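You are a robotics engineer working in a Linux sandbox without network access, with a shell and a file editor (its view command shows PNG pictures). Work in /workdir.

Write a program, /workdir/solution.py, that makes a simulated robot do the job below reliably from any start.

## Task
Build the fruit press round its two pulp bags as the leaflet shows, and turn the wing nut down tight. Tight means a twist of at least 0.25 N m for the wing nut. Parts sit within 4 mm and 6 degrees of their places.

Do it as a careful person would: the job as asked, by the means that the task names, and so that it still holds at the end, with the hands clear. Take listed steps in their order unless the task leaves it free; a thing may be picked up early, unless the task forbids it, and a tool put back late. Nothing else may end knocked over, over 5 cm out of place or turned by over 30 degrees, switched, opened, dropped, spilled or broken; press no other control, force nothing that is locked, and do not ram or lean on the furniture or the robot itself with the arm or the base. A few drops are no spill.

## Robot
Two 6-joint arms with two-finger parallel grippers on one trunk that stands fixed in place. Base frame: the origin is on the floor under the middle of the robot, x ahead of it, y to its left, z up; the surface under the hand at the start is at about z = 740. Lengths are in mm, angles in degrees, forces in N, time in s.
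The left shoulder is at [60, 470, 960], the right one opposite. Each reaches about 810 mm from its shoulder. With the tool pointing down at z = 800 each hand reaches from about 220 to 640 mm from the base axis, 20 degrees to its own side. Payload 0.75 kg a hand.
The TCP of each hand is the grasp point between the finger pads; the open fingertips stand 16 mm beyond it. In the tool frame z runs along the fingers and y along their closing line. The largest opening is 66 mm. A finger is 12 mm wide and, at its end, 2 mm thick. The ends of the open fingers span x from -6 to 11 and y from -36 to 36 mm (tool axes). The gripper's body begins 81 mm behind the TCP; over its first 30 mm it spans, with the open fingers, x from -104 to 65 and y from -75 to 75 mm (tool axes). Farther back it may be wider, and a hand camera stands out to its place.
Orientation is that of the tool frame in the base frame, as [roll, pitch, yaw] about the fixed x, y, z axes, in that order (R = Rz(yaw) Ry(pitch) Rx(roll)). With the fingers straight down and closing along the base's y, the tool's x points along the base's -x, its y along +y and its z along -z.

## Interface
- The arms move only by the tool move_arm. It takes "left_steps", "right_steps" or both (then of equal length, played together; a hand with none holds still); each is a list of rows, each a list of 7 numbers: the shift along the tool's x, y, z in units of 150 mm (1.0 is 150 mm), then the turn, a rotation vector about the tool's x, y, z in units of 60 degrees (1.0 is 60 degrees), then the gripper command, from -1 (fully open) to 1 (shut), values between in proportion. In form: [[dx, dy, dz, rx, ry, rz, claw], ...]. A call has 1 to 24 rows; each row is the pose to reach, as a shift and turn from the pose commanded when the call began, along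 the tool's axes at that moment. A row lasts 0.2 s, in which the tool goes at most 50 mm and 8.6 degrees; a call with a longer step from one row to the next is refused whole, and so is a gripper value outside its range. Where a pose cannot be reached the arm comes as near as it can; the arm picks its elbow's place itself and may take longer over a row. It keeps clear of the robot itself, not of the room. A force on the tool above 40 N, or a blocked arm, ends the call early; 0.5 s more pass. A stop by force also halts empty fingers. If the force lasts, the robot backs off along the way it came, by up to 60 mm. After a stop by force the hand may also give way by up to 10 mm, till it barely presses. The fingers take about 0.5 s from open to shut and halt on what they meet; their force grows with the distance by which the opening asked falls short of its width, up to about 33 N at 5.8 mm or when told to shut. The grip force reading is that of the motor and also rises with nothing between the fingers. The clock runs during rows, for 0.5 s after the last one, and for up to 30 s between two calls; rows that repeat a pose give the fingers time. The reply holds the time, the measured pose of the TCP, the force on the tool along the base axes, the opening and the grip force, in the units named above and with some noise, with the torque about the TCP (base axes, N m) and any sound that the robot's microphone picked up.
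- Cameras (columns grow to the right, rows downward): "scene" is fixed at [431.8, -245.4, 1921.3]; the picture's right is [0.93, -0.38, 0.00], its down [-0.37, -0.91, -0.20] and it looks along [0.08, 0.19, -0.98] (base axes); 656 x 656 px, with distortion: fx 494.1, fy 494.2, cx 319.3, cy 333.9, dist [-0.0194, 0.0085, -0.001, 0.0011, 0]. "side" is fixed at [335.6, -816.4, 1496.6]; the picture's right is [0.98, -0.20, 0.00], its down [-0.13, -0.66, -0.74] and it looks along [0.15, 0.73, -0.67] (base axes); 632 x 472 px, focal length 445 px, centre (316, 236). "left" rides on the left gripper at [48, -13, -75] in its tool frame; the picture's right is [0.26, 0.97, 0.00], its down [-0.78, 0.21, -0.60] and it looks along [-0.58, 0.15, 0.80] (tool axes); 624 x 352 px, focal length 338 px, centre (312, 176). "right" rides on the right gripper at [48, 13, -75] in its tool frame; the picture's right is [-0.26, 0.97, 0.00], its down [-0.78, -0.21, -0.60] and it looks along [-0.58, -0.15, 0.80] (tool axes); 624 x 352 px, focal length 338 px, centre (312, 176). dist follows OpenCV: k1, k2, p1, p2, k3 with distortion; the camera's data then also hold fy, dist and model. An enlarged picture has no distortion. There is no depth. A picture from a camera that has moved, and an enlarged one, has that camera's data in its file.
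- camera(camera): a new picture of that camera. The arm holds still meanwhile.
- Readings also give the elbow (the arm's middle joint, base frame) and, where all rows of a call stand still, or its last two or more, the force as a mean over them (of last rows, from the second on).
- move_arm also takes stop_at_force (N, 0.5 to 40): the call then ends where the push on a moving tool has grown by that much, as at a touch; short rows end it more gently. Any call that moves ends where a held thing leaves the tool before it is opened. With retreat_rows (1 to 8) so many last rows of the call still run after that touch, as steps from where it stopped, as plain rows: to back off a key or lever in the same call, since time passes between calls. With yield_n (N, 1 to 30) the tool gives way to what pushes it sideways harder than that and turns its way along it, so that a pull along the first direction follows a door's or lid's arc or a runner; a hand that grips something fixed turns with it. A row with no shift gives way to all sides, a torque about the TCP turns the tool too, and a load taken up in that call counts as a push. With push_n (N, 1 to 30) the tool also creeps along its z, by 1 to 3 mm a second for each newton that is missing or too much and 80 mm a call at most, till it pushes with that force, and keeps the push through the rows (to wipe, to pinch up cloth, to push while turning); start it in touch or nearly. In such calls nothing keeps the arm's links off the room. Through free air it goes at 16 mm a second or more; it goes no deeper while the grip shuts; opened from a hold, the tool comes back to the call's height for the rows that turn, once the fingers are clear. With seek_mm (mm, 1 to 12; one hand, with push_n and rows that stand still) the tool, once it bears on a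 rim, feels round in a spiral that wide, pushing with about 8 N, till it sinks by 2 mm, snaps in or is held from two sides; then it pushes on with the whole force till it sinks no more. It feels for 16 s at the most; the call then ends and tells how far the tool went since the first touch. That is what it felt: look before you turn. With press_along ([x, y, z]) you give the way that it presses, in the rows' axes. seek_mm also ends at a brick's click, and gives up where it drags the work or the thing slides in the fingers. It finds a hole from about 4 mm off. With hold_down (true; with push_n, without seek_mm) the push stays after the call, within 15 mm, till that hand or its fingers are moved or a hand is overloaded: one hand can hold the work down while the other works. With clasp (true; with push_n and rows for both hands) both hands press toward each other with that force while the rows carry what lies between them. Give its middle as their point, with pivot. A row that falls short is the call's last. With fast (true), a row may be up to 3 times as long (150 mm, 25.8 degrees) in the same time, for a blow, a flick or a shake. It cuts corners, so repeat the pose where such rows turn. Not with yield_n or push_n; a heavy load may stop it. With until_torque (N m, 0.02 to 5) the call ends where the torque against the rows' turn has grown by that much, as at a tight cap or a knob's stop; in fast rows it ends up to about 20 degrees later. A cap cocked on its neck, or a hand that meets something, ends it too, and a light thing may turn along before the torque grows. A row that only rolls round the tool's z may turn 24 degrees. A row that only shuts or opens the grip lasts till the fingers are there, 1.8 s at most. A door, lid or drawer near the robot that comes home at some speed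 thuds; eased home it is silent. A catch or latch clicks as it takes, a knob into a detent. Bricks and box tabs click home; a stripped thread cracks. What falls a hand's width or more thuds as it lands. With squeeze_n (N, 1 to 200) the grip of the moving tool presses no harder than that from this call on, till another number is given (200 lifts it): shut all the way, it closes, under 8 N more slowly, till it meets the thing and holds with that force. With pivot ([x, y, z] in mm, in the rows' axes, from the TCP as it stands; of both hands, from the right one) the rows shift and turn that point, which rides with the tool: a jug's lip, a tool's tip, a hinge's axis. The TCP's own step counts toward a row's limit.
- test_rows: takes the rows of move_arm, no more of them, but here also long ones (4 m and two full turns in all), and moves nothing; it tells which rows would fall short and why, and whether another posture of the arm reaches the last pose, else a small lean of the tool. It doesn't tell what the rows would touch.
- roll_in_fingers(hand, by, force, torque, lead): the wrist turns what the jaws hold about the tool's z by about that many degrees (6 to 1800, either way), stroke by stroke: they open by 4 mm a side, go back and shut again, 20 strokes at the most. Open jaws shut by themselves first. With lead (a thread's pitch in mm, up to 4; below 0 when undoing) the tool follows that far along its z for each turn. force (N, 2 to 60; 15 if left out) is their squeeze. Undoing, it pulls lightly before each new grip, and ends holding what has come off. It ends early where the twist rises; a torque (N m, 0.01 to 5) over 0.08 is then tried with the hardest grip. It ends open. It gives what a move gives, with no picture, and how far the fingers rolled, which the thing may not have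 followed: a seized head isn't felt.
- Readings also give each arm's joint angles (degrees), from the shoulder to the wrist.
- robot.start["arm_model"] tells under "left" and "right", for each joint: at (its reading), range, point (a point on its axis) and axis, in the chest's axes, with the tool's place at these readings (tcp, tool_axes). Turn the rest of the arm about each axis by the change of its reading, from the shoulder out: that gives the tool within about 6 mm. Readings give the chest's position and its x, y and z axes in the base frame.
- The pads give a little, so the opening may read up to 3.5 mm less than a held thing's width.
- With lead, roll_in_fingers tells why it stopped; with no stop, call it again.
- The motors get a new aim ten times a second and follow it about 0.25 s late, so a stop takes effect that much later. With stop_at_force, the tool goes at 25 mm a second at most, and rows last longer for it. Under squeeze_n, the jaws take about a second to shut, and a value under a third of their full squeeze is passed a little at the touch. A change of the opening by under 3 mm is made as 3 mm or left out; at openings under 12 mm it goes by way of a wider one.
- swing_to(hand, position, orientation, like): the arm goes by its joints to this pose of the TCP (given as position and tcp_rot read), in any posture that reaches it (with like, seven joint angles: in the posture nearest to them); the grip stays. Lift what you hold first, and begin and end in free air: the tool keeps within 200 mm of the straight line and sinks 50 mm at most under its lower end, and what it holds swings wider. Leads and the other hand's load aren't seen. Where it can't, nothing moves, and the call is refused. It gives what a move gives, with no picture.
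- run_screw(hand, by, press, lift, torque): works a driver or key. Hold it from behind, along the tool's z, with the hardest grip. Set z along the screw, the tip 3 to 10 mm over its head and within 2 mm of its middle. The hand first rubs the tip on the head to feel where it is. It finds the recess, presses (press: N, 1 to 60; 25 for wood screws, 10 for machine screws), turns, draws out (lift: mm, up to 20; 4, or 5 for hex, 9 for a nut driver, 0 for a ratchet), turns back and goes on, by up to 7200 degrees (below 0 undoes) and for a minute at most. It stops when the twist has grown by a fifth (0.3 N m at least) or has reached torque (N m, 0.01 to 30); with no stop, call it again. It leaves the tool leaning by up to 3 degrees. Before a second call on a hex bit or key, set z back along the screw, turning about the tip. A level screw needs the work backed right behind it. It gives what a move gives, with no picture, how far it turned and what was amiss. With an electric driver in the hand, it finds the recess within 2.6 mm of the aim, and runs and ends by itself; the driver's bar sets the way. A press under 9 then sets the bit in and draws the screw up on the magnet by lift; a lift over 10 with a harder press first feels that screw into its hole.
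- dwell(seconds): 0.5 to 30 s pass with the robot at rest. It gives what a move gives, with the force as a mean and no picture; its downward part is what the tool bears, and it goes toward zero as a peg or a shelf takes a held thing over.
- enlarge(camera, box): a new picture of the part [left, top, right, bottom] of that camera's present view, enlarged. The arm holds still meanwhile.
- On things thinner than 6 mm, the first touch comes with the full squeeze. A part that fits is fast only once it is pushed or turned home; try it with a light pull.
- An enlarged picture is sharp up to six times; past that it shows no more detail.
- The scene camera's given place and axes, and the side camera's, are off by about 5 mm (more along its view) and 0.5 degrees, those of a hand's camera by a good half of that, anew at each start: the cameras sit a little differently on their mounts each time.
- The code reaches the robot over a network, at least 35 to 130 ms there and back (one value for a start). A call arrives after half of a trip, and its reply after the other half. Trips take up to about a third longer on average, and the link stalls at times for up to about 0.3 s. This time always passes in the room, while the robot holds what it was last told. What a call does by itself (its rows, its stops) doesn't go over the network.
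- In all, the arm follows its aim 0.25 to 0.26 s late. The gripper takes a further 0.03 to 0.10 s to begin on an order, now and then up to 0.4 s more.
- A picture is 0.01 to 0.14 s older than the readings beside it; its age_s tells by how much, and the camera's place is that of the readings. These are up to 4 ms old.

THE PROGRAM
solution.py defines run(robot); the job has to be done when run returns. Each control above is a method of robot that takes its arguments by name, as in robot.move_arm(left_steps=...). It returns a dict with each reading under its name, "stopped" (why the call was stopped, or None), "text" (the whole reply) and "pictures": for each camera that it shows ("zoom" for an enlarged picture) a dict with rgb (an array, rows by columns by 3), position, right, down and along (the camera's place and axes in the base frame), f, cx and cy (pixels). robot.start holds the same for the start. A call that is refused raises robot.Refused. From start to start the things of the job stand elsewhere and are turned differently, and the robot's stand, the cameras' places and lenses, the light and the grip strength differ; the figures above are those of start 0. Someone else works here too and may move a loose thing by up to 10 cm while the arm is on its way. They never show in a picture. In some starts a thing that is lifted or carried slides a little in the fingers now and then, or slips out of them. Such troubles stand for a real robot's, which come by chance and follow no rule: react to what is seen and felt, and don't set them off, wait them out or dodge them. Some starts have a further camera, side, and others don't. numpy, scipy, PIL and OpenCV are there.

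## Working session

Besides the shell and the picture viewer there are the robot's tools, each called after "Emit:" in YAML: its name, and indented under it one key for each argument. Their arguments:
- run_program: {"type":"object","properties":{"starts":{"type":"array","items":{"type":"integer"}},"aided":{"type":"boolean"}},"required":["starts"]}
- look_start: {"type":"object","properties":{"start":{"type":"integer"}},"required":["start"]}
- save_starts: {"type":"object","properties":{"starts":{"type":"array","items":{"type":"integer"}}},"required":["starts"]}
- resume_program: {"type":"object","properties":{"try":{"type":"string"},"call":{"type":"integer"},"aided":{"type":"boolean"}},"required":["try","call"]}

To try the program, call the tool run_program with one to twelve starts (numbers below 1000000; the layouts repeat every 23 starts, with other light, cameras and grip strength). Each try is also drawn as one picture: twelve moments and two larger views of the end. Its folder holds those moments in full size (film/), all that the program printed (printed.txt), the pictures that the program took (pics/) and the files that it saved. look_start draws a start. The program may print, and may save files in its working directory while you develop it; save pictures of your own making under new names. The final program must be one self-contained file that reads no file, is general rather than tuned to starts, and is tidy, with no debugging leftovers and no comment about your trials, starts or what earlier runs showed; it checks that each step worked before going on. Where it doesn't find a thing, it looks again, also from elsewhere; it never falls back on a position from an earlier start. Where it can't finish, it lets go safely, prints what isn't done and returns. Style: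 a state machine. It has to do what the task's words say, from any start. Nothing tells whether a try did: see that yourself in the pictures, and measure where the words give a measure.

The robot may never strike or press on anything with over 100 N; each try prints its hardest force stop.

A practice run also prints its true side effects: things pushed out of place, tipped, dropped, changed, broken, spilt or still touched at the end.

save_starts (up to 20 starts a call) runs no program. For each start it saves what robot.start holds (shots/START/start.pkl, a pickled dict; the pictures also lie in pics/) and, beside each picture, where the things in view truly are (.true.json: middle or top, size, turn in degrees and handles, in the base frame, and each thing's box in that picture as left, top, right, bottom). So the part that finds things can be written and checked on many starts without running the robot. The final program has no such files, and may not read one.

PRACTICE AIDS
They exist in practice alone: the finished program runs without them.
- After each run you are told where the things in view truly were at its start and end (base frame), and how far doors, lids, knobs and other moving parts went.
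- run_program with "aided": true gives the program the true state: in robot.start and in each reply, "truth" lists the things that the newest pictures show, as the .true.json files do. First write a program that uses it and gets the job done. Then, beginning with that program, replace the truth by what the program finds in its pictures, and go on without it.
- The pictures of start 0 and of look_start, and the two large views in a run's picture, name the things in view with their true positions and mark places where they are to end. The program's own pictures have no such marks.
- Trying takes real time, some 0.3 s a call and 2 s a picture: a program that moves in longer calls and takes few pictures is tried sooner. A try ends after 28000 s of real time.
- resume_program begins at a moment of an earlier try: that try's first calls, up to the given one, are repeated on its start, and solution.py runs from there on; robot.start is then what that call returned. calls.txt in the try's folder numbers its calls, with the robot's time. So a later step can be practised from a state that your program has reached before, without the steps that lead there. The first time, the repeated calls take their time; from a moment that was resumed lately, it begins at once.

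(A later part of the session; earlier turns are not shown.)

```bash
cd /workdir && ./lg 26 7 245 257 | grep -v "cam \|cal \|survey\|swing\|pan q" | cut -c1-260;  ./lg 26 7 285 296 | grep -v "cam \|cal \|survey\|swing\|pan q" | cut -c1-200; grep -h "STOPPED" runs/026_start1/log.txt | cut -c150-300;  ./lg 26 15 58 72 | grep glide;  ./lg 26 15 252 271 | grep "glide\|fit"
```

```text
355s c245 fit17 inspect stave q0.66 views [88,89,90] d [-0.2 -0 0.6 0.2 -0.1 -0.9] at [55.2 18 852.6]
355s c245 MISFIT stave [0.15,0.03] [-0.2 -0 0.6 0.2 -0.1 -0.9]
355s c245 CHOOSE stave 
355s c245 NUDGE stave nudge top stave[118 279 757] left tip[100 235 764] dir[0.54,-0.0,-0.84] stroke[63 14 0] to[157 290 757] score -2.3
365s c246 jaws l 0 -> 0.0 force 16.5
371s c248 glide l 1mm miss [-0.7 1 -1.2] F [3 -2 -3] open 0.0
371s c249 fit18 close_in stave q0.66 views [91] d [-0.8 -0.5 0.9 0.2 0.2 0 ] at [116.9 278.6 757.6]
372s c250 glide l 29mm miss [2.4 -3.7 9.1] F [-10 4 12] open 0.0
372s c251 fit19 close_in stave q0.66 views [91,92] d [-0.6 -0.8 0.7 0.2 -0 0.1] at [117.1 278.3 757.5]
374s c252 glide l 1mm miss [2.7 -4.7 9.2] F [1 -2 14] open 0.0
375s c253 glide l 1mm miss [2.2 -3.9 8.5] F [-2 -2 17] open 0.0
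376s c254 glide l 1mm miss [2.7 -4.5 8.7] F [3 -4 20] open 0.0
377s c255 STOPPED move_arm stopped in row 5 (left hand): the force on the tool passed its limit at 41 N (the readings are from after the stop); the commanded pose is now the measured one [([-0.16,-0.1,-0.04],[8.3,-5.7,-4.9]),([-0.
377s c255 PRINT NUDGE: the left arm stopped: stopped in row 5 (left hand): the force on the tool passed its limit at 41 N (the readings are from after the stop); the commanded pose is now the measured one
377s c255 RECOVER stave 
380s c257 glide l 77mm miss [1 1.4 11.3] F [9 -6 -3] open 0.0
380s c257 SURVEY stave 
409s c285 CHOOSE stave 
409s c285 NUDGE stave nudge top stave[118 279 757] left tip[103 225 763] dir[0.27,-0.47,-0.84] stroke[40 -3 -0] to[138 274 757] score -8.1
409s c285 jaws l 0 -> 0.0 force 0.0
420s c287 glide l 2mm miss [0 0.4 -1.6] F [3 -1 -4] open 0.0
420s c288 fit20 close_in stave q0.65 views [106] d [-0.5 -0.8 0.8 -0.6 -0.9 0 ] at [117.2 278.3 757.9]
422s c289 glide l 34mm miss [-1.2 -0.7 -1.3] F [-9 2 3] open 0.0
422s c290 fit21 close_in stave q0.63 views [106,107] d [-0 -1.3 0.3 -0.5 -1 -0 ] at [117.6 277.8 757.4]
424s c291 glide l 36mm miss [-0.1 -0 -1 ] F [-11 4 3] open 0.0
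425s c292 glide l 12mm miss [-0.6 0.4 -2.3] F [-12 3 4] open 0.2
427s c293 glide l 39mm miss [-1.5 1.6 -4.3] F [-15 4 3] open 0.0
428s c294 glide l 0mm miss [-0 0.1 -0.1] F [-6 1 1] open 0.0
430s c295 glide l 12mm miss [-1.6 0.4 -3.2] F [16 -5 -5] open 0.0
432s c296 glide l 68mm miss [-0 0.9 -3.4] F [14 -4 -5] open 0.0
432s c296 SURVEY stave 
 one [([0.14, -0.08, 0.0], [0.2, 0.2, -0.2]), ([0.0, -0.05, -0.02], [1.5, 0.9, 0.6])]
the commanded pose is now the measured one [([0.68, 0.77, 0.07], [6.4, -1.7, 3.7]), ([0.0, 0.01, -0.02], [0.7, -0.2, 0.9])]
d one [([-0.15, -0.12, -0.02], [-6.2, 4.0, 1.7]), ([-0.01, -0.03, -0.02], [1.0, 0.4, -0.2])]
105s c61 glide l 3mm miss [-0.7 -0.6 1.9] F [-4 4 1] open 0.0
106s c63 glide l 37mm miss [-1.4 1 0.4] F [-10 8 1] open 0.0
108s c65 glide l 34mm miss [-1.5 -1.2 1.3] F [-9 6 3] open 0.0
109s c66 glide l 2mm miss [0.6 -0.8 0.6] F [4 -4 1] open 0.0
111s c67 glide l 7mm miss [-0.7 0.4 0.4] F [-4 3 18] open 0.0
115s c68 glide l 88mm miss [7.8 6.1 0.6] F [10 -7 5] open 0.0
116s c69 glide l 6mm miss [9.8 10.3 0.7] F [8 -4 6] open 0.0
117s c70 glide l 0mm miss [-0.2 0.3 -0.1] F [1 -1 9] open 0.0
118s c71 glide l 6mm miss [-1.1 -0.2 -1.5] F [1 -2 -6] open 0.0
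120s c72 glide l 69mm miss [0.4 -0 -1.1] F [-0 -0 -5] open 0.0
328s c252 fit24 inspect stave q0.72 views [91,92,93] d [-0.1 -0.5 1 -0.6 -0.4 -2 ] at [55.3 17.5 853 ]
346s c256 glide l 1mm miss [0.5 -0.5 1 ] F [-14 8 1] open 0.0
346s c257 fit25 close_in stave q0.67 views [94] d [-0.2 0.3 0.1 -0.1 -0.5 0.8] at [130.6 180.2 751 ]
348s c258 glide l 33mm miss [0.8 -1.5 2.8] F [2 -1 2] open 0.0
348s c259 fit26 close_in stave q0.72 views [94,95] d [-0.4 0.4 0.4 -0.2 -0.2 1.2] at [130.4 180.4 751.2]
349s c260 glide l 2mm miss [-0.2 -2.1 1.3] F [7 -5 -2] open 0.0
351s c261 glide l 36mm miss [-0.4 0.5 -0.1] F [-5 3 3] open 0.0
352s c262 glide l 6mm miss [2 0.3 0.1] F [12 -7 12] open 0.0
354s c263 glide l 8mm miss [-10.6 -11.9 -5.1] F [-12 5 14] open 0.0
355s c264 glide l 5mm miss [-15.7 -21.7 -5.4] F [-12 3 13] open 0.0
356s c265 glide l 27mm miss [-7.8 -8.1 -4.6] F [7 -6 2] open 0.0
357s c266 glide l 2mm miss [-1.2 2.7 -4.4] F [12 -7 3] open 0.0
358s c267 glide l 1mm miss [4.1 12.5 -4.4] F [1 2 2] open 0.0
359s c268 glide l 13mm miss [3.6 10.9 -4.8] F [-11 9 9] open 0.0
360s c269 glide l 0mm miss [0.2 -0.1 -0.1] F [3 -1 9] open 0.0
361s c270 glide l 10mm miss [-0.5 -0.6 2.9] F [-10 5 3] open 0.0
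363s c271 glide l 66mm miss [-2.7 0.4 -4.6] F [1 -2 -4] open 0.0
```

```bash
cd /workdir && wc -l src/*.py && cat src/52_nudging.py
```

```text
   296 src/10_geometry.py
    22 src/20_kit.py
   151 src/25_parts.py
   347 src/30_vision.py
   161 src/35_finder.py
   208 src/40_arm_model.py
   257 src/45_arm.py
   431 src/50_planner.py
   233 src/52_nudging.py
    19 src/55_leaflet.py
   193 src/60_cell.py
   339 src/70_skills.py
   141 src/75_nut.py
   230 src/80_machine.py
  3028 total


# ---------------------------------------------------------------- planning to move a part with the fingertips

FINGERTIP, HOVER = np.array([5.5, 0, 16]), 7.0
# Parts under this weight may be dragged along the bench by their top, and passed to and fro.
LIGHT = 0.06
# Standing a bag up: how far the fingertips have drawn and sunk, and how hard they draw and press down.
TIPPING = np.array([(0, 2, 0, 8), (7, 2, 2, 8), (28, 2, 2, 8), (35, 2, 0, 8), (70, 2, 0, 8), (84, -8, 0, 0)])
TIPPING_TOUCH = -11 * Z


class Nudge(Taking):
    """How the fingertips move a part without holding it. They come to it like in a Taking, go on by the
    shift touch, make a level stroke, and bring it from the pose start to the pose outcome.
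    final: it can be taken there."""

    def __init__(self, arm, part, tool, opening, q, score, touch, stroke, outcome):
        super().__init__(arm, part, inv(part.pose) @ tool, None, opening, 0.0, q, score)
        self.touch, self.stroke, self.start, self.outcome, self.final = touch, stroke, part.pose, outcome, False
        self.tips = outcome[2, :3] @ part.pose[2, :3] < 0.7


class Contact:
    """The best tool poses in which an arm's fingertips can hover over a spot on a part."""

    def __init__(self, arm, part, spot, normal, opening, obstacles):
        self.arm, self.part, self.opening, self.obstacles = arm, part, opening, obstacles
        self.touch = -(HOVER + 5 * (normal[2] < 0.5) + opening / 5) * normal
        azimuths = [azimuth(-normal)] if opening else azimuth(part.middle - arm.shoulder) + np.arange(-100, 101, 20)
        aims = (turn(Z, azimuths)[:, None, None] @ turn(Y, np.arange(114, 181, 11))[:, None]
                @ turn(Z, [0, 180] + [90, -90] * (not opening))).reshape(-1, 4, 4)
        tools = shift(spot - self.touch) @ aims @ shift(-FINGERTIP)
        scores = appraise(arm, tools[:, None], opening, obstacles + part.solids)[0]
        self.tools = tools[ranked(scores + np.abs(aims[:, 2, 0]) - 2 * aims[:, :3, 2] @ normal, 36)[::1 if opening else 2]]

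    def nudges(self, stroke, outcome):
        """The best Nudge, if any, that makes a stroke from here."""
        paths = shift(self.touch + np.outer((0, 0.3, 0.65, 1), stroke)) @ self.tools[:, None]
        scores, q = appraise(self.arm, paths, self.opening, self.obstacles)
        return [Nudge(self.arm, self.part, self.tools[i], self.opening, q[i], scores[i], self.touch, stroke, outcome)
                for i in ranked(scores - 0.07 * np.arange(len(paths)), 1)]


def flats(part):
    """Spots on a part, with their normals, that are wide enough for a fingertip."""
    spots, normals = apply(part.pose, part.kind.points), part.kind.normals @ part.pose[:3, :3].T
    around = 7 * unit(np.cross(normals[:, None], np.vstack([np.eye(3), -np.eye(3)])))
    wide = part.solids.distance((spots - 3 * normals)[:, None] + around * (np.abs(around[..., 2:]) < 5.5), 1).max(1) < 0
    return spots[wide], normals[wide]


def handholds(part):
    """Spots far apart to push a part by its side, or to drag a light one by its top, each with its normal
    and the fingers' opening. A fallen bag is pushed by an end; spread fingers keep it from swerving."""
    if fallen(part):
        across, axis = unit(part.pose[:3, 1] * [1, 1, 0]), part.pose[:3, 2]
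        return [(part.middle + 43 * end + aside * across, end, opening) for end in (axis, -axis)
                for aside, opening in ((0, 36.0), (0, 0.0), (25, 0.0), (-25, 0.0))]
    spots, normals = flats(part)
    tops, sides, holds = (normals[:, 2] > 0.65) & (part.kind.weight < LIGHT), np.abs(normals[:, 2] + 0.08) < 0.57, []
    inside = part.solids.distance((spots - 4 * normals)[:, None] + np.outer(np.arange(-30, 31), Z), 1) < 0
    lowest, height = inside.argmax(1) - 30, inside.sum(1)
    spots[:, 2] += sides * (lowest + np.minimum(height / 2, 15) - 4 * normals[:, 2])
    sides &= (lowest > -30) & (GROUND.distance(spots) > 3)
    for some, count in ((np.nonzero(tops)[0], 5), (np.nonzero(sides)[0], 12)):
        chosen = list(some[:1])
        while len(chosen) < min(count, len(some)):
            marks = spots + 15 * normals
            chosen.append(some[np.linalg.norm(marks[some, None] - marks[chosen], axis=2).min(1).argmax()])
        holds += [(spots[i], normals[i], 0.0) for i in chosen]
    return holds


def unhindered(part, poses, obstacles):
    """Whether a part can go through the poses (last stack axis) without running into the obstacles."""
    sunk = np.minimum(obstacles.distance(apply(part.pose, part.kind.dots), 0), 0)
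    return (obstacles.distance(apply(poses, part.kind.dots), 0) - sunk).min((-1, -2)) > -1.5


def settled(kind, T, obstacles):
    """How a part comes to lie from the pose T if there is nothing but level ground under it."""
    points = apply(T, kind.dots)
    outside = MAT_COLUMN.distance(points, 1)
    if outside.min() < 0 < outside.max() or obstacles.distance(points - 6 * Z, 1).min() < 0:
        return T
    ups = np.vstack([np.eye(3), -np.eye(3)]) @ T[:3, :3].T
    R = Rotation.align_vectors([Z], [ups[ups[:, 2].argmax()]])[0].as_matrix() @ T[:3, :3]
    return pose(R, [*T[:2, 3], (MAT if outside.max() <= 0 else TABLE) - (kind.corners @ R[2]).min()])


def slidings(part, spot, normal, opening, obstacles, steps=8):
    """The strokes from a spot that slide a part along the bench, and not off it, each with its outcome.
    A part swerves when one fingertip pushes it by its side."""
    on_top = normal[2] > 0.5
    ways = AROUND if on_top else heading(azimuth(-normal) + np.array([0, 17, -17, 33, -33][:3 if opening else 5]))
    strokes = np.vstack([length * ways for length in (20, 40, 65, 95, 125)])
    gyration = 0.72 * ((part.points - part.middle)[:, :2] ** 2).sum(1).max()
    poses = [part.pose + np.zeros((len(strokes), 1, 1))]
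    for step in range(steps):
        contact = spot + strokes * step / steps
        lever = (contact - poses[-1][:, :3, 3]) * [1, 1, 0]
        spin = (not on_top and not opening) * np.cross(lever, strokes / steps)[:, 2] / (gyration + (lever ** 2).sum(1))
        poses.append(shift(contact + strokes / steps) @ turn(Z, np.degrees(spin)) @ shift(-contact) @ poses[-1])
    x, y = poses[-1][:, :2, 3].T
    free = (x > np.clip(part.middle[0] - 21, -244, -200)) & (x < 260) & (np.abs(y) < 540)
    poses = np.stack(poses[1:], 1)
    free &= unhindered(part, poses, obstacles) & unhindered(part, pose(part.pose[:3, :3], poses[..., :3, 3]), GROUND)
    if not on_top:
        free &= angle_between(-poses[:, -1, :3, :3] @ (normal @ part.pose[:3, :3]), strokes) < 50
    return zip(strokes[free], (settled(part.kind, T, obstacles) for T in poses[free, -1]))


def tippings(part, obstacles):
    """The ways to stand a fallen bag on an end: the fingertips press on it near that end and draw it over.
    For each end: tool paths with their merits, the stroke and the outcome. The mat's edge may be under
    the bag's side when it stands, but should not lie across its way."""
    askew, pitches, rolls = np.array(list(itertools.product((0, 18, -18, 36, -36), (58, 51, 44), (0, 180, 90, -90)))).T
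    for way in np.outer((1, -1), part.pose[:3, 2])[:2 * fallen(part)]:
        ahead, up = unit(way * [1, 1, 0]), unit(Z - way[2] * way)
        hinge, spot = part.middle + 40 * way - 19.5 * up, part.middle + 22 * way + 19.5 * up
        poses = shift(hinge) @ turn(np.cross(Z, ahead), np.linspace(0, angle_between(way, -Z), 7)) @ shift(-hinge) @ part.pose
        outside = MAT_COLUMN.distance(apply(poses[-1], part.kind.corners))
        clear = max(outside.min(), -outside.max())
        if unhindered(part, shift(4 * Z) @ poses[1:], obstacles.grown(3)):
            tools = shift(spot) @ pointing(azimuth(ahead) + askew, pitches, rolls) @ shift(-FINGERTIP)
            crossing = np.ptp(MAT_COLUMN.distance(poses[-1, :3, 3] + np.outer((0, 1), ahead))) ** 2
            merits = (crossing * (min(clear - 25, 0) / 4 - 8 * (clear < 2))
                      - np.abs(pitches - 57) / 10 - np.abs(askew) / 12 - (rolls % 180 == 0))
            stops = np.vstack([-TIPPING_TOUCH, TIPPING[[0, 4, 5], :2] @ [ahead, -Z]])
            yield shift(stops) @ tools[:, None], merits, TIPPING[-1, 0] * ahead, poses[-1]


def promise(shoulders, tools, openings, obstacles):
    """A score for tool poses that falls off smoothly where they are cramped or out of reach."""
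    wrists = tools[..., None, :3, 3] - HAND * tools[..., None, :3, 2]
    stretch = np.linalg.norm(wrists - shoulders, axis=-1).min(-1)
    return hand_room(tools, openings, obstacles) / 2 - np.maximum(stretch - 540, 0) / 7


def prospect(shoulders, part, obstacles):
    """How handily a part would lie, to be taken or stood up."""
    if fallen(part):
        return max(((promise(shoulders, paths[::4], 0.0, obstacles).min(1) + merits[::4]).max()
                    for paths, merits, *_ in tippings(part, obstacles)), default=-40)
    grasps = Grasps.of(part.kind)
    tools = part.pose @ grasps.poses
    twin, index = np.nonzero((tools[..., 2, 2] < -0.4) & (np.abs(tools[..., 2, 1]) < 0.6) & (tools[..., 2, 0] > -0.1))
    some = slice(0, None, len(index) // 100 + 1)
    scores = promise(shoulders, tools[twin, index][some], grasps.widths[index][some] + 2 * STAND_OFF, obstacles)
    return (np.sort(np.append(scores + grasps.merits[index][some], [-40] * 5))[-5:].mean()
            + obstacles.distance(part.points, 40).mean() / 6 - 10 * pinned(part, obstacles))


def staleness(part, touch, stroke, outcome, past):
    """What speaks against a nudge: that it leads to where the part lies or has lain,
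    or that one of the past Nudges was like it and left the part here."""
    def alike(A, B):
        return np.exp(-(twist(inv(A) @ B @ part.kind.twins) ** 2).sum(1).min() / 400)

    return 4 * alike(part.pose, outcome) + sum(
        6 * alike(old.start, outcome)
        + 4 * alike(old.start, part.pose) * (angle_between(old.touch, touch) < 30) * (1 + (angle_between(old.stroke, stroke) < 40))
        for old in past)


def nudging_options(arms, part, obstacles, past):
    """The ways to nudge a part, each as its worth, its outcome, and a function that gives the Nudges for it."""
    shoulders, prospects = np.array([arm.shoulder for arm in arms]), {}
    arms = [arm for arm, shoulder in zip(arms, shoulders) if np.linalg.norm(part.middle - shoulder) < 830]

    def tips(arm, paths, merits, stroke, outcome):
        scores, q = appraise(arm, paths, 0.0, obstacles)
        return [Nudge(arm, part, paths[i, 0], 0.0, q[i], scores[i] + merits[i] - merits.max(), TIPPING_TOUCH, stroke, outcome)
                for i in ranked(scores + merits, 6)[::2]]

    for (paths, merits, *move), arm in itertools.product(tippings(part, obstacles), arms):
        yield 9 + merits.max() - staleness(part, -Z, *move, past), move[1], functools.partial(tips, arm, paths, merits, *move)
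    for hold in handholds(part):
        contacts = [contact for contact in (Contact(arm, part, *hold, obstacles) for arm in arms) if len(contact.tools)]
        for stroke, outcome in slidings(part, *hold, obstacles) if contacts else ():
            change = twist(shift(-part.middle) @ outcome @ inv(part.pose) @ shift(part.middle))
            key = tuple((change / 6).round())
            if key not in prospects:
                prospects[key] = (prospect(shoulders, Part(part.kind, outcome), obstacles)
                                  - np.linalg.norm(change * [1, 1, 1, 0, 0, 1.5]) / 50)
            doubt = 2 * (hold[1][2] > 0.5) + (not hold[2]) + staleness(part, -hold[1], stroke, outcome, past)
            yield from ((prospects[key] - doubt, outcome, functools.partial(contact.nudges, stroke, outcome)) for contact in contacts)


def best_nudges(arms, parts, surroundings, failures, past, count):
    """Some possible Nudges with outcomes of all sorts, the best first."""
    options, found = [option for part in parts for option in nudging_options(arms, part, surroundings(part), past)], []
    for worth, outcome, nudges in sorted(options, key=lambda option: -option[0]):
        if len(found) < count and sum(gone(outcome, other.outcome) < 25 for other in found) < 2:
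            for nudge in nudges():
                nudge.score += worth - 7 * likeness(nudge.tool, failures)
                found += [nudge] * nudge.find_way(surroundings(nudge.part))
    return sorted(found, key=lambda nudge: -nudge.score)


def plan_nudging(arms, parts, job, values, surroundings, failures, past):
    """The best Nudge after which one of the parts can be taken, else the one that lets a good one follow;
    None if there is none."""
    def after(nudge):
        return arms, [Part(job.kind, nudge.outcome)], lambda _: surroundings(nudge.part)

    def outlook(nudge):
        following = [nudge] if nudge.tips else best_nudges(*after(nudge), [], [*past, nudge], 4)
        return nudge.score / 2 + max((then.score for then in following), default=-60)

    nudges = best_nudges(arms, parts, surroundings, failures, past, 30)
    for nudge in nudges[:12]:
        _, moved, others = after(nudge)
        nudge.final = nudge.score > 7 if nudge.tips else bool(plan_picking(arms, moved, job, values, others, [], SQUARE))
        if nudge.final:
            return nudge
    return max(nudges, key=outlook, default=None)


def plan_adjusting(arms, part, goal, obstacles):
    """The best Nudge that drags a part in the press by its top to a goal close by; None if there is none.
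    From its trailing end, a tall part is least likely to tip."""
    spots, normals = flats(part)
    nudges, way = [], unit((goal[:3, 3] - part.middle) * [1, 1, 0])
    for spot in spots[normals[:, 2] > 0.9]:
        stroke = (apply(goal @ inv(part.pose), spot[None])[0] - spot) * [1, 1, 0]
        outcome = shift(stroke) @ part.pose
        left = np.linalg.norm(apply(outcome - goal, part.kind.corners)[:, :2], axis=1).max()
        for nudge in (nudge for arm in arms for nudge in Contact(arm, part, spot, Z, 0.0, obstacles).nudges(stroke, outcome)):
            nudge.score -= 2 * left + (spot - part.middle) @ way / 8
            nudges.append(nudge)
    return next((nudge for nudge in sorted(nudges, key=lambda nudge: -nudge.score)[:10] if nudge.find_way(obstacles)), None)
```

```bash
cd /workdir && cat src/70_skills.py
```

```text
# ---------------------------------------------------------------- handling parts

# How far off a part may be at first and at worst: on the bench, in the other hand, in the jaws, in the press.
ON_BENCH = (2.5, 2.5, 2, 2.5, 2.5, 3), (10, 10, 4, 6, 6, 12)
OFFERED = (2, 2, 2, 2.5, 2.5, 2.5), (6, 6, 6, 10, 10, 10)
IN_JAWS = (2.5, 1.5, 2.5, 3, 4, 3), (7, 3, 7, 9, 18, 9)
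JUST_SEEN = (1.5, 1.5, 1.5, 1.5, 2, 1.5), (5, 3, 5, 5, 15, 5)
IN_PLACE = (2, 2, 2, 2, 2, 3), (7, 7, 14, 10, 10, 10)
# A bag shows only its top in the press, but stands upright there.
UPRIGHT = (3, 3, 2, 0.3, 0.3, 4), IN_PLACE[1]
# How far off a part may be that has slipped in the jaws.
ASTRAY = (8, 2, 8, 5, 7, 5)
# How far a bag drifts away from the hand as it drops into the press.
DRIFT = 1.2
# The parts that can be shifted once they lie in the press, and the misfit up to which a part sits well.
SHIFTABLE, WELL = (BAG, BOARD, BLOCK), 0.7


def in_place(part):
    return UPRIGHT if part.kind is BAG else IN_PLACE


def check_hold(arm):
    """Makes sure that the load is still between the jaws."""
    if arm.opening < 4:
        kind = arm.load.kind
        arm.hold(None)
        raise Trouble(f"the {kind.name} has left the {arm.hand} hand")


def close_in(cell, taking, sigmas, cover):
    """From the outer end of its way in, an arm comes up to the part, measuring it as it goes.
    The farther the part seems to be from where it was, the more clearly it has to show."""
    arm, part, views = taking.arm, taking.part, []
    guess, obstacles = Part(part.kind, part.pose), cell.obstacles(part)
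    for offset in taking.way.shifts[::-1]:
        arm.glide(shift(offset) @ taking.tool)
        views.append(arm.picture(cover))
        views[-1].doubt = Calibration.SCATTER
        seen = cell.measure(guess, views, shift(guess.middle), *sigmas, obstacles)
        found = seen.quality > CLEAR_FIT + np.interp(np.linalg.norm(seen.middle - guess.middle), (10, 20), (0, 0.2))
        if found:
            part.pose = seen.pose
    if not found:
        raise Trouble(f"the {part.kind.name} is not where it was")
    if (obstacles + cover).gap(hand_points(taking.tool, taking.opening), HAND_BALLS[:, 3], 0).min() < -4:
        raise Trouble(f"the {part.kind.name} lies otherwise than it seemed")
    arm.settle(shift(taking.way.shifts[0]) @ taking.tool, PAD, 3.0, 3, 1.0)
    arm.glide(taking.tool, pace=10)


def take(cell, taking, sigmas, cover):
    """An arm closes in on the part and grips it."""
    arm, part = taking.arm, taking.part
    close_in(cell, taking, sigmas, cover)
    arm.settle(taking.tool, PAD, 1.5, 2)
    if np.linalg.norm(arm.miss(taking.tool, PAD)) > 7:
        raise Trouble(f"the {arm.hand} hand meets something on its way to the {part.kind.name}")
    grasp = inv(part.pose) @ arm.tool
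    arm.set_jaws(0)
    arm.width = taking.width
    if not -8 < arm.opening - arm.width < 9:
        raise Trouble(f"the {arm.hand} hand did not get hold of the {part.kind.name}")
    arm.hold(Part(part.kind, inv(grasp)))


def load_views(cell, arm):
    """Views of the load from the hand's own camera and from the scene camera."""
    check_hold(arm)
    other = cell.other(arm).solids()
    views = [arm.picture(other), cell.zoom(arm.held.middle, 120, (arm.solids() + other).grown(3))]
    views[0].doubt, views[1].doubt = np.zeros((6, 6)), 4 * views[1].doubt
    return views


def seat(arm, T):
    """Notes that the load is at the world pose T."""
    arm.load.pose, arm.width = inv(arm.tool) @ T, max(arm.width, arm.opening + 1)
    # A block's two sides differ by less than a picture shows; the opening tells which one the jaws hold.
    if arm.load.kind is BLOCK and (arm.opening > 22.1) != (abs(arm.load.pose[1, 2]) > 0.7):
        arm.load.pose = arm.load.pose @ turn(Y, 90)


def look_in_hand(cell, arm, grasp=None):
    """Finds how the load sits in the jaws, which may have squared it to a grasp.
    Tells whether it shows clearly, and much as it was when they shut."""
    views, before = load_views(cell, arm), arm.load.pose
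    expected = Part(arm.load.kind, arm.tool @ (before if grasp is None else inv(grasp)))
    seen = cell.measure(expected, views, arm.tool @ shift(PAD), *IN_JAWS, Solids())
    seat(arm, seen.pose if seen.quality > CLEAR_FIT else expected.pose)
    return seen.quality > CLEAR_FIT and gone(arm.tool @ before, seen.pose) < 12


def examine(cell, arm):
    """Holds the load out in two postures, and finds it however it has swivelled or slid in the jaws."""
    cell.park(cell.other(arm))
    tools, q = plan_showing(arm, cell.obstacles())
    cell.travel(arm, q)
    views = []
    for tool in tools:
        before = arm.tool
        arm.glide(tool, spin=7)
        for view in views:
            view.move(arm.tool @ inv(before))
        views += load_views(cell, arm)
    kind, pad = arm.load.kind, arm.tool @ shift(PAD)
    fits = {angle: Fit(kind.edges, pad @ turn(Y, angle) @ inv(pad) @ arm.held.pose, views, pad, spread(ASTRAY),
                       body=kind.core).solve((6, 4, 3, 2), count=480, keep=2) for angle in range(-180, 180, 15)}
    worth = {fit: fit.merit - 0.2 * fit.count - abs(angle) / 25 for angle, fit in fits.items()
             if HAND_SOLID.distance(apply(inv(arm.tool) @ fit.pose, kind.dots), 0).min() > -3}
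    best = max(worth, key=worth.get, default=None)
    if not best or best.quality < CLEAR_FIT * kind.contrast:
        raise Trouble(f"the {kind.name} does not show clearly in the hand")
    seat(arm, best.pose)


def back_off(cell, arm, liked, extra=Solids()):
    """Moves an arm, with its load, out of a tight spot."""
    way = way_out(arm, arm.tool, arm.q, arm.opening, cell.obstacles() + extra, liked, arm.load)
    try:
        arm.glide(*(way.outward(arm.tool) if way else [shift(50 * unit(liked[0])) @ arm.tool]))
    except OutOfReach:
        arm.swing(arm.q + 7 * LIFT)


def work_loose(cell, arm):
    """Rocks a load that is jammed upright about its foot, pulling gently; tells whether it came up."""
    held, angles = arm.held, np.arange(-24, 25, 4)
    axis, foot = held.pose[:3, 1], held.middle - 48 * Z
    tools = shift(foot) @ turn(axis, angles) @ shift(-foot) @ arm.tool
    q = arm.calibration.joints(tools)[:, int(arm.q[4] < 0)]
    barred = ~np.isfinite(comfort(q)) | (arm.room(np.nan_to_num(q), bodies(cell.loose + cell.built)) < 2)
    ends = [len(angles) // 2 + way * max(np.append(barred[len(angles) // 2::way], True).argmax() - 1, 0) for way in (1, -1)]
    forces = 12 * Z + np.outer((4, -4, 0), np.cross(axis, Z))
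    for _ in range(30):
        risen = arm.held.middle[2] - held.middle[2]
        if risen > 30 or arm.opening < 4:
            return True
        arm.glide(*shift(risen * Z) @ tools[[*ends, len(angles) // 2]], forces=forces)
    return False


def lift(cell, arm):
    """Lifts the load off the bench; lets go of it if it is stuck."""
    try:
        return back_off(cell, arm, [Z])
    except Trouble:
        if arm.load.kind is STAVE and abs(arm.held.pose[2, 2]) > 0.9 and work_loose(cell, arm):
            return back_off(cell, arm, [Z])
    arm.glide(arm.tool, free=False)
    arm.hold(None)
    raise Trouble(f"what the {arm.hand} hand took does not come up")


def pick(cell, taking):
    """Picks a part up; tells whether it sits in the jaws as planned."""
    arm = taking.arm
    arm.set_jaws(taking.opening)
    cell.travel(arm, taking.way.q[-1], taking.way.q)
    take(cell, taking, ON_BENCH, cell.other(arm).solids())
    cell.loose.remove(taking.part)
    lift(cell, arm)
    return look_in_hand(cell, arm, taking.grasp)


def hover(cell, nudge, sigmas):
    """Brings the fingertips to just off the part."""
    arm = nudge.arm
    arm.set_jaws(nudge.opening)
    cell.travel(arm, nudge.way.q[-1], nudge.way.q)
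    close_in(cell, nudge, sigmas, cell.other(arm).solids())
    arm.settle(nudge.tool, FINGERTIP, 1.5, 2)


def drag(nudge, stroke, tolerance):
    """Touches the part and makes a stroke, aiming farther and farther till the fingertips have got there."""
    arm, force = nudge.arm, -Z * (5 if unit(nudge.touch)[2] < -0.5 else 1)
    arm.glide(shift(nudge.touch) @ nudge.tool, pace=6, forces=force)
    aim = there = shift(stroke) @ arm.tool
    for _ in range(10):
        arm.glide(aim, pace=6 if aim is there else 50, forces=force)
        miss = arm.miss(there, FINGERTIP) * [1, 1, 0]
        if np.linalg.norm(miss) < tolerance:
            break
        aim = shift(-miss.clip(-10, 10)) @ aim
    arm.glide(arm.tool, forces=force)
    arm.glide(arm.tool, shift(-nudge.touch) @ arm.tool, forces=0 * Z)


def nudge_part(cell, nudge):
    """Slides a part along the bench, or stands it up."""
    arm, part = nudge.arm, nudge.part
    change, axes = nudge.outcome @ inv(part.pose), [unit(nudge.stroke), -Z]
    hover(cell, nudge, ON_BENCH)
    if nudge.tips:
        arm.glide(*shift(nudge.touch + TIPPING[:, :2] @ axes) @ nudge.tool, pace=7.5, forces=TIPPING[:, 2:] @ axes)
    else:
        drag(nudge, nudge.stroke, min(np.linalg.norm(nudge.stroke) / 5, 6))
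    part.pose, part.quality = change @ part.pose, 0.0
    back_off(cell, arm, backward(arm.tool))


def adjust(cell, nudge, goal):
    """Drags a part in the press to its goal."""
    hover(cell, nudge, in_place(nudge.part))
    tip = apply(nudge.tool, FINGERTIP[None])
    drag(nudge, (apply(goal @ inv(nudge.part.pose), tip) - tip)[0] * [1, 1, 0], 0.8)
    back_off(cell, nudge.arm, backward(nudge.arm.tool))


def hand_over(cell, giver, q, taking):
    """The giver holds its load out at the readings q, and the other arm takes it; tells whether it sits as planned."""
    taker = taking.arm
    if giver.room(q, taker.solids()) < 25:
        cell.park(taker)
    cell.travel(giver, q)
    giver.glide(giver.calibration.tool(q))
    if not look_in_hand(cell, giver):
        raise Trouble(f"the {giver.load.kind.name} has moved in the hand")
    taking.part.pose = giver.held.pose
    taker.set_jaws(taking.opening)
    if not cell.go(taker, taking.way.q[-1]):
        raise Trouble(f"the {taker.hand} arm finds no way to the other hand")
    try:
        take(cell, taking, OFFERED, giver.solids())
    finally:
        giver.load.pose = inv(giver.tool) @ taking.part.pose
    giver.hold(None)
    giver.set_jaws(giver.width + 2 * STAND_OFF)
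    back_off(cell, giver, backward(giver.tool)[1:], taker.solids() + taker.held.solids)
    taker.glide(taker.tool)
    return look_in_hand(cell, taker, taking.grasp)


def measure_load(cell, arm, sigmas):
    """Finds the load next to the press, so that the arm's readings tell where it is."""
    check_hold(arm)
    views = cell.press_views(arm.held.solids)
    seen = cell.measure(arm.held, views, arm.tool @ shift(PAD), *sigmas, cell.cover)
    if seen.quality < CLEAR_FIT:
        raise Trouble(f"the {seen.kind.name} does not show clearly in the hand")
    arm.load.pose = inv(arm.tool) @ seen.pose


def let_go(arm, putting):
    arm.hold(None)
    arm.set_jaws(arm.width + 2 * LET_GO)
    arm.glide(*putting.way_back.outward(arm.tool))


def put(cell, arm, job, putting, placed):
    """From the outer end of its way in, an arm sets the load into its place, trying again where it catches,
    and lets it go; placed is the part there."""
    kind, other, place = job.kind, cell.other(arm), inv(cell.press) @ putting.goal
    foot = -np.ptp(apply(place, kind.corners)[:, 2]) / 2 * place[2, :3]

    def tool_at(height, offset=0.0):
        return shift(height * Z + offset) @ cell.press @ place @ inv(arm.load.pose)

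    def load_point(point):
        return apply(arm.load.pose, point[None])[0]

    sweep, poised = putting.sweep, Part(kind, shift(job.poised * Z) @ putting.goal)
    edges = poised.edges.points
    cell.watch(other, edges[np.argsort(edges[:, 2])[:2 * len(edges) // 3]][::2],
               cell.cover + arm.solids(arm.joints(tool_at(job.poised), sweep[0])),
               Solids.union(arm.solids(q) for q in sweep) + poised.solids + arm.held.solids)
    arm.glide(tool_at(job.poised + 4, putting.way_in.shifts[1]))
    planned = arm.load.pose
    measure_load(cell, arm, IN_JAWS)
    if gone(planned, arm.load.pose) > 10:
        raise Trouble(f"the {kind.name} has moved in the hand")
    arm.glide(tool_at(job.poised + 4, putting.way_in.shifts[0]), tool_at(job.poised + 4))
    first = max(job.entry - 12, putting.drop)
    for attempt in range(6):
        measure_load(cell, arm, JUST_SEEN)
        dither = 0.4 * attempt * heading(137 * attempt)
        arm.glide(tool_at(job.poised, dither))
        arm.settle(tool_at(job.poised, dither), load_point(foot), job.play)
        heights = np.linspace(first, putting.drop, 1 + int(np.ceil((first - putting.drop) / 45)))
        if all(arm.lower(tool_at(height, dither), load_point(foot)) for height in heights):
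            measure_load(cell, arm, JUST_SEEN)
            miss = arm.miss(tool_at(putting.drop), load_point(foot))
            if miss[2] < 4 and np.hypot(*miss[:2]) < 4:
                if kind is BAG:
                    arm.settle(tool_at(putting.drop, -DRIFT * unit(arm.tool[:3, 2] * [1, 1, 0])), load_point(foot), 1.0, 2)
                placed.pose = cell.press @ place
                return let_go(arm, putting)
        arm.glide(tool_at(job.poised + 4), free=False)
    raise Trouble(f"the {kind.name} does not go into its place")


def lay_down(cell, arm):
    """Sets the load on a free spot of the mat: handily if it can, else as it hangs under the hand."""
    kind = arm.load.kind
    hanging = kind.resting(-arm.load.pose[2, :3])
    for rest in (kind.rests[0], hanging, *kind.rests[1:3], shift(15 * Z) @ hanging):
        job = laying(arm, kind, rest, cell.obstacles())
        putting = plan_putting(arm, arm.load, arm.width, job, cell.obstacles())
        if putting:
            break
    else:
        raise Trouble(f"the {kind.name} cannot be laid down as it is held")
    tool = putting.goal @ inv(arm.load.pose)
    cell.travel(arm, putting.way_in.q[-1], putting.way_in.q)
    poised = shift(job.poised * Z) @ tool
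    arm.glide(*putting.way_in.outward(poised)[::-1], poised)
    arm.glide(shift(putting.drop * Z) @ tool, pace=7, free=False)
    laid = Part(kind, shift(putting.goal[2, 3] * Z - arm.held.middle[2] * Z) @ arm.held.pose)
    cell.loose.append(laid)
    let_go(arm, putting)
    return laid


def misfit(seen, goal):
    """How far a part is off its goal, in units of what is allowed: along the level, and out of it.
    Heights show least well, and a ring may have any turn."""
    x, y, z, roll, pitch, yaw = twist(shift(-goal[:3, 3]) @ seen.pose @ pose(goal[:3, :3].T))
    yaw = 0 if seen.kind in (SLEEVE, HOOP, NUT) else abs(yaw)
    return max(np.hypot(x, y) / 4, yaw / 6), max((abs(z) - 0.7) / 4, np.hypot(roll, pitch) / 6)


def inspect(cell, part):
    """The part as it sits at or near its place in the press. While it does not seem to sit well,
    each arm in turn takes a closer look."""
    place = inv(cell.press) @ part.pose
    others = turn(Z, np.array([30, 60, 90, 120, 150])) if part.kind is NUT else np.zeros((0, 4, 4))
    for arm in (None, *sorted(cell.arms, key=lambda arm: -arm.tool[0, 3])):
        if arm:
            cell.park(cell.other(arm), part.solids)
            cell.watch(arm, part.edges.points[::2], cell.cover, Solids(), part.solids)
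        views = cell.press_views(part.solids)
        part.pose = cell.press @ place
        seen = cell.measure(part, views, shift(part.middle), *in_place(part), cell.cover, part.pose @ others)
        if seen.quality > CLEAR_FIT and max(misfit(seen, part.pose)) < (1 if arm else WELL):
            break
    return seen
```

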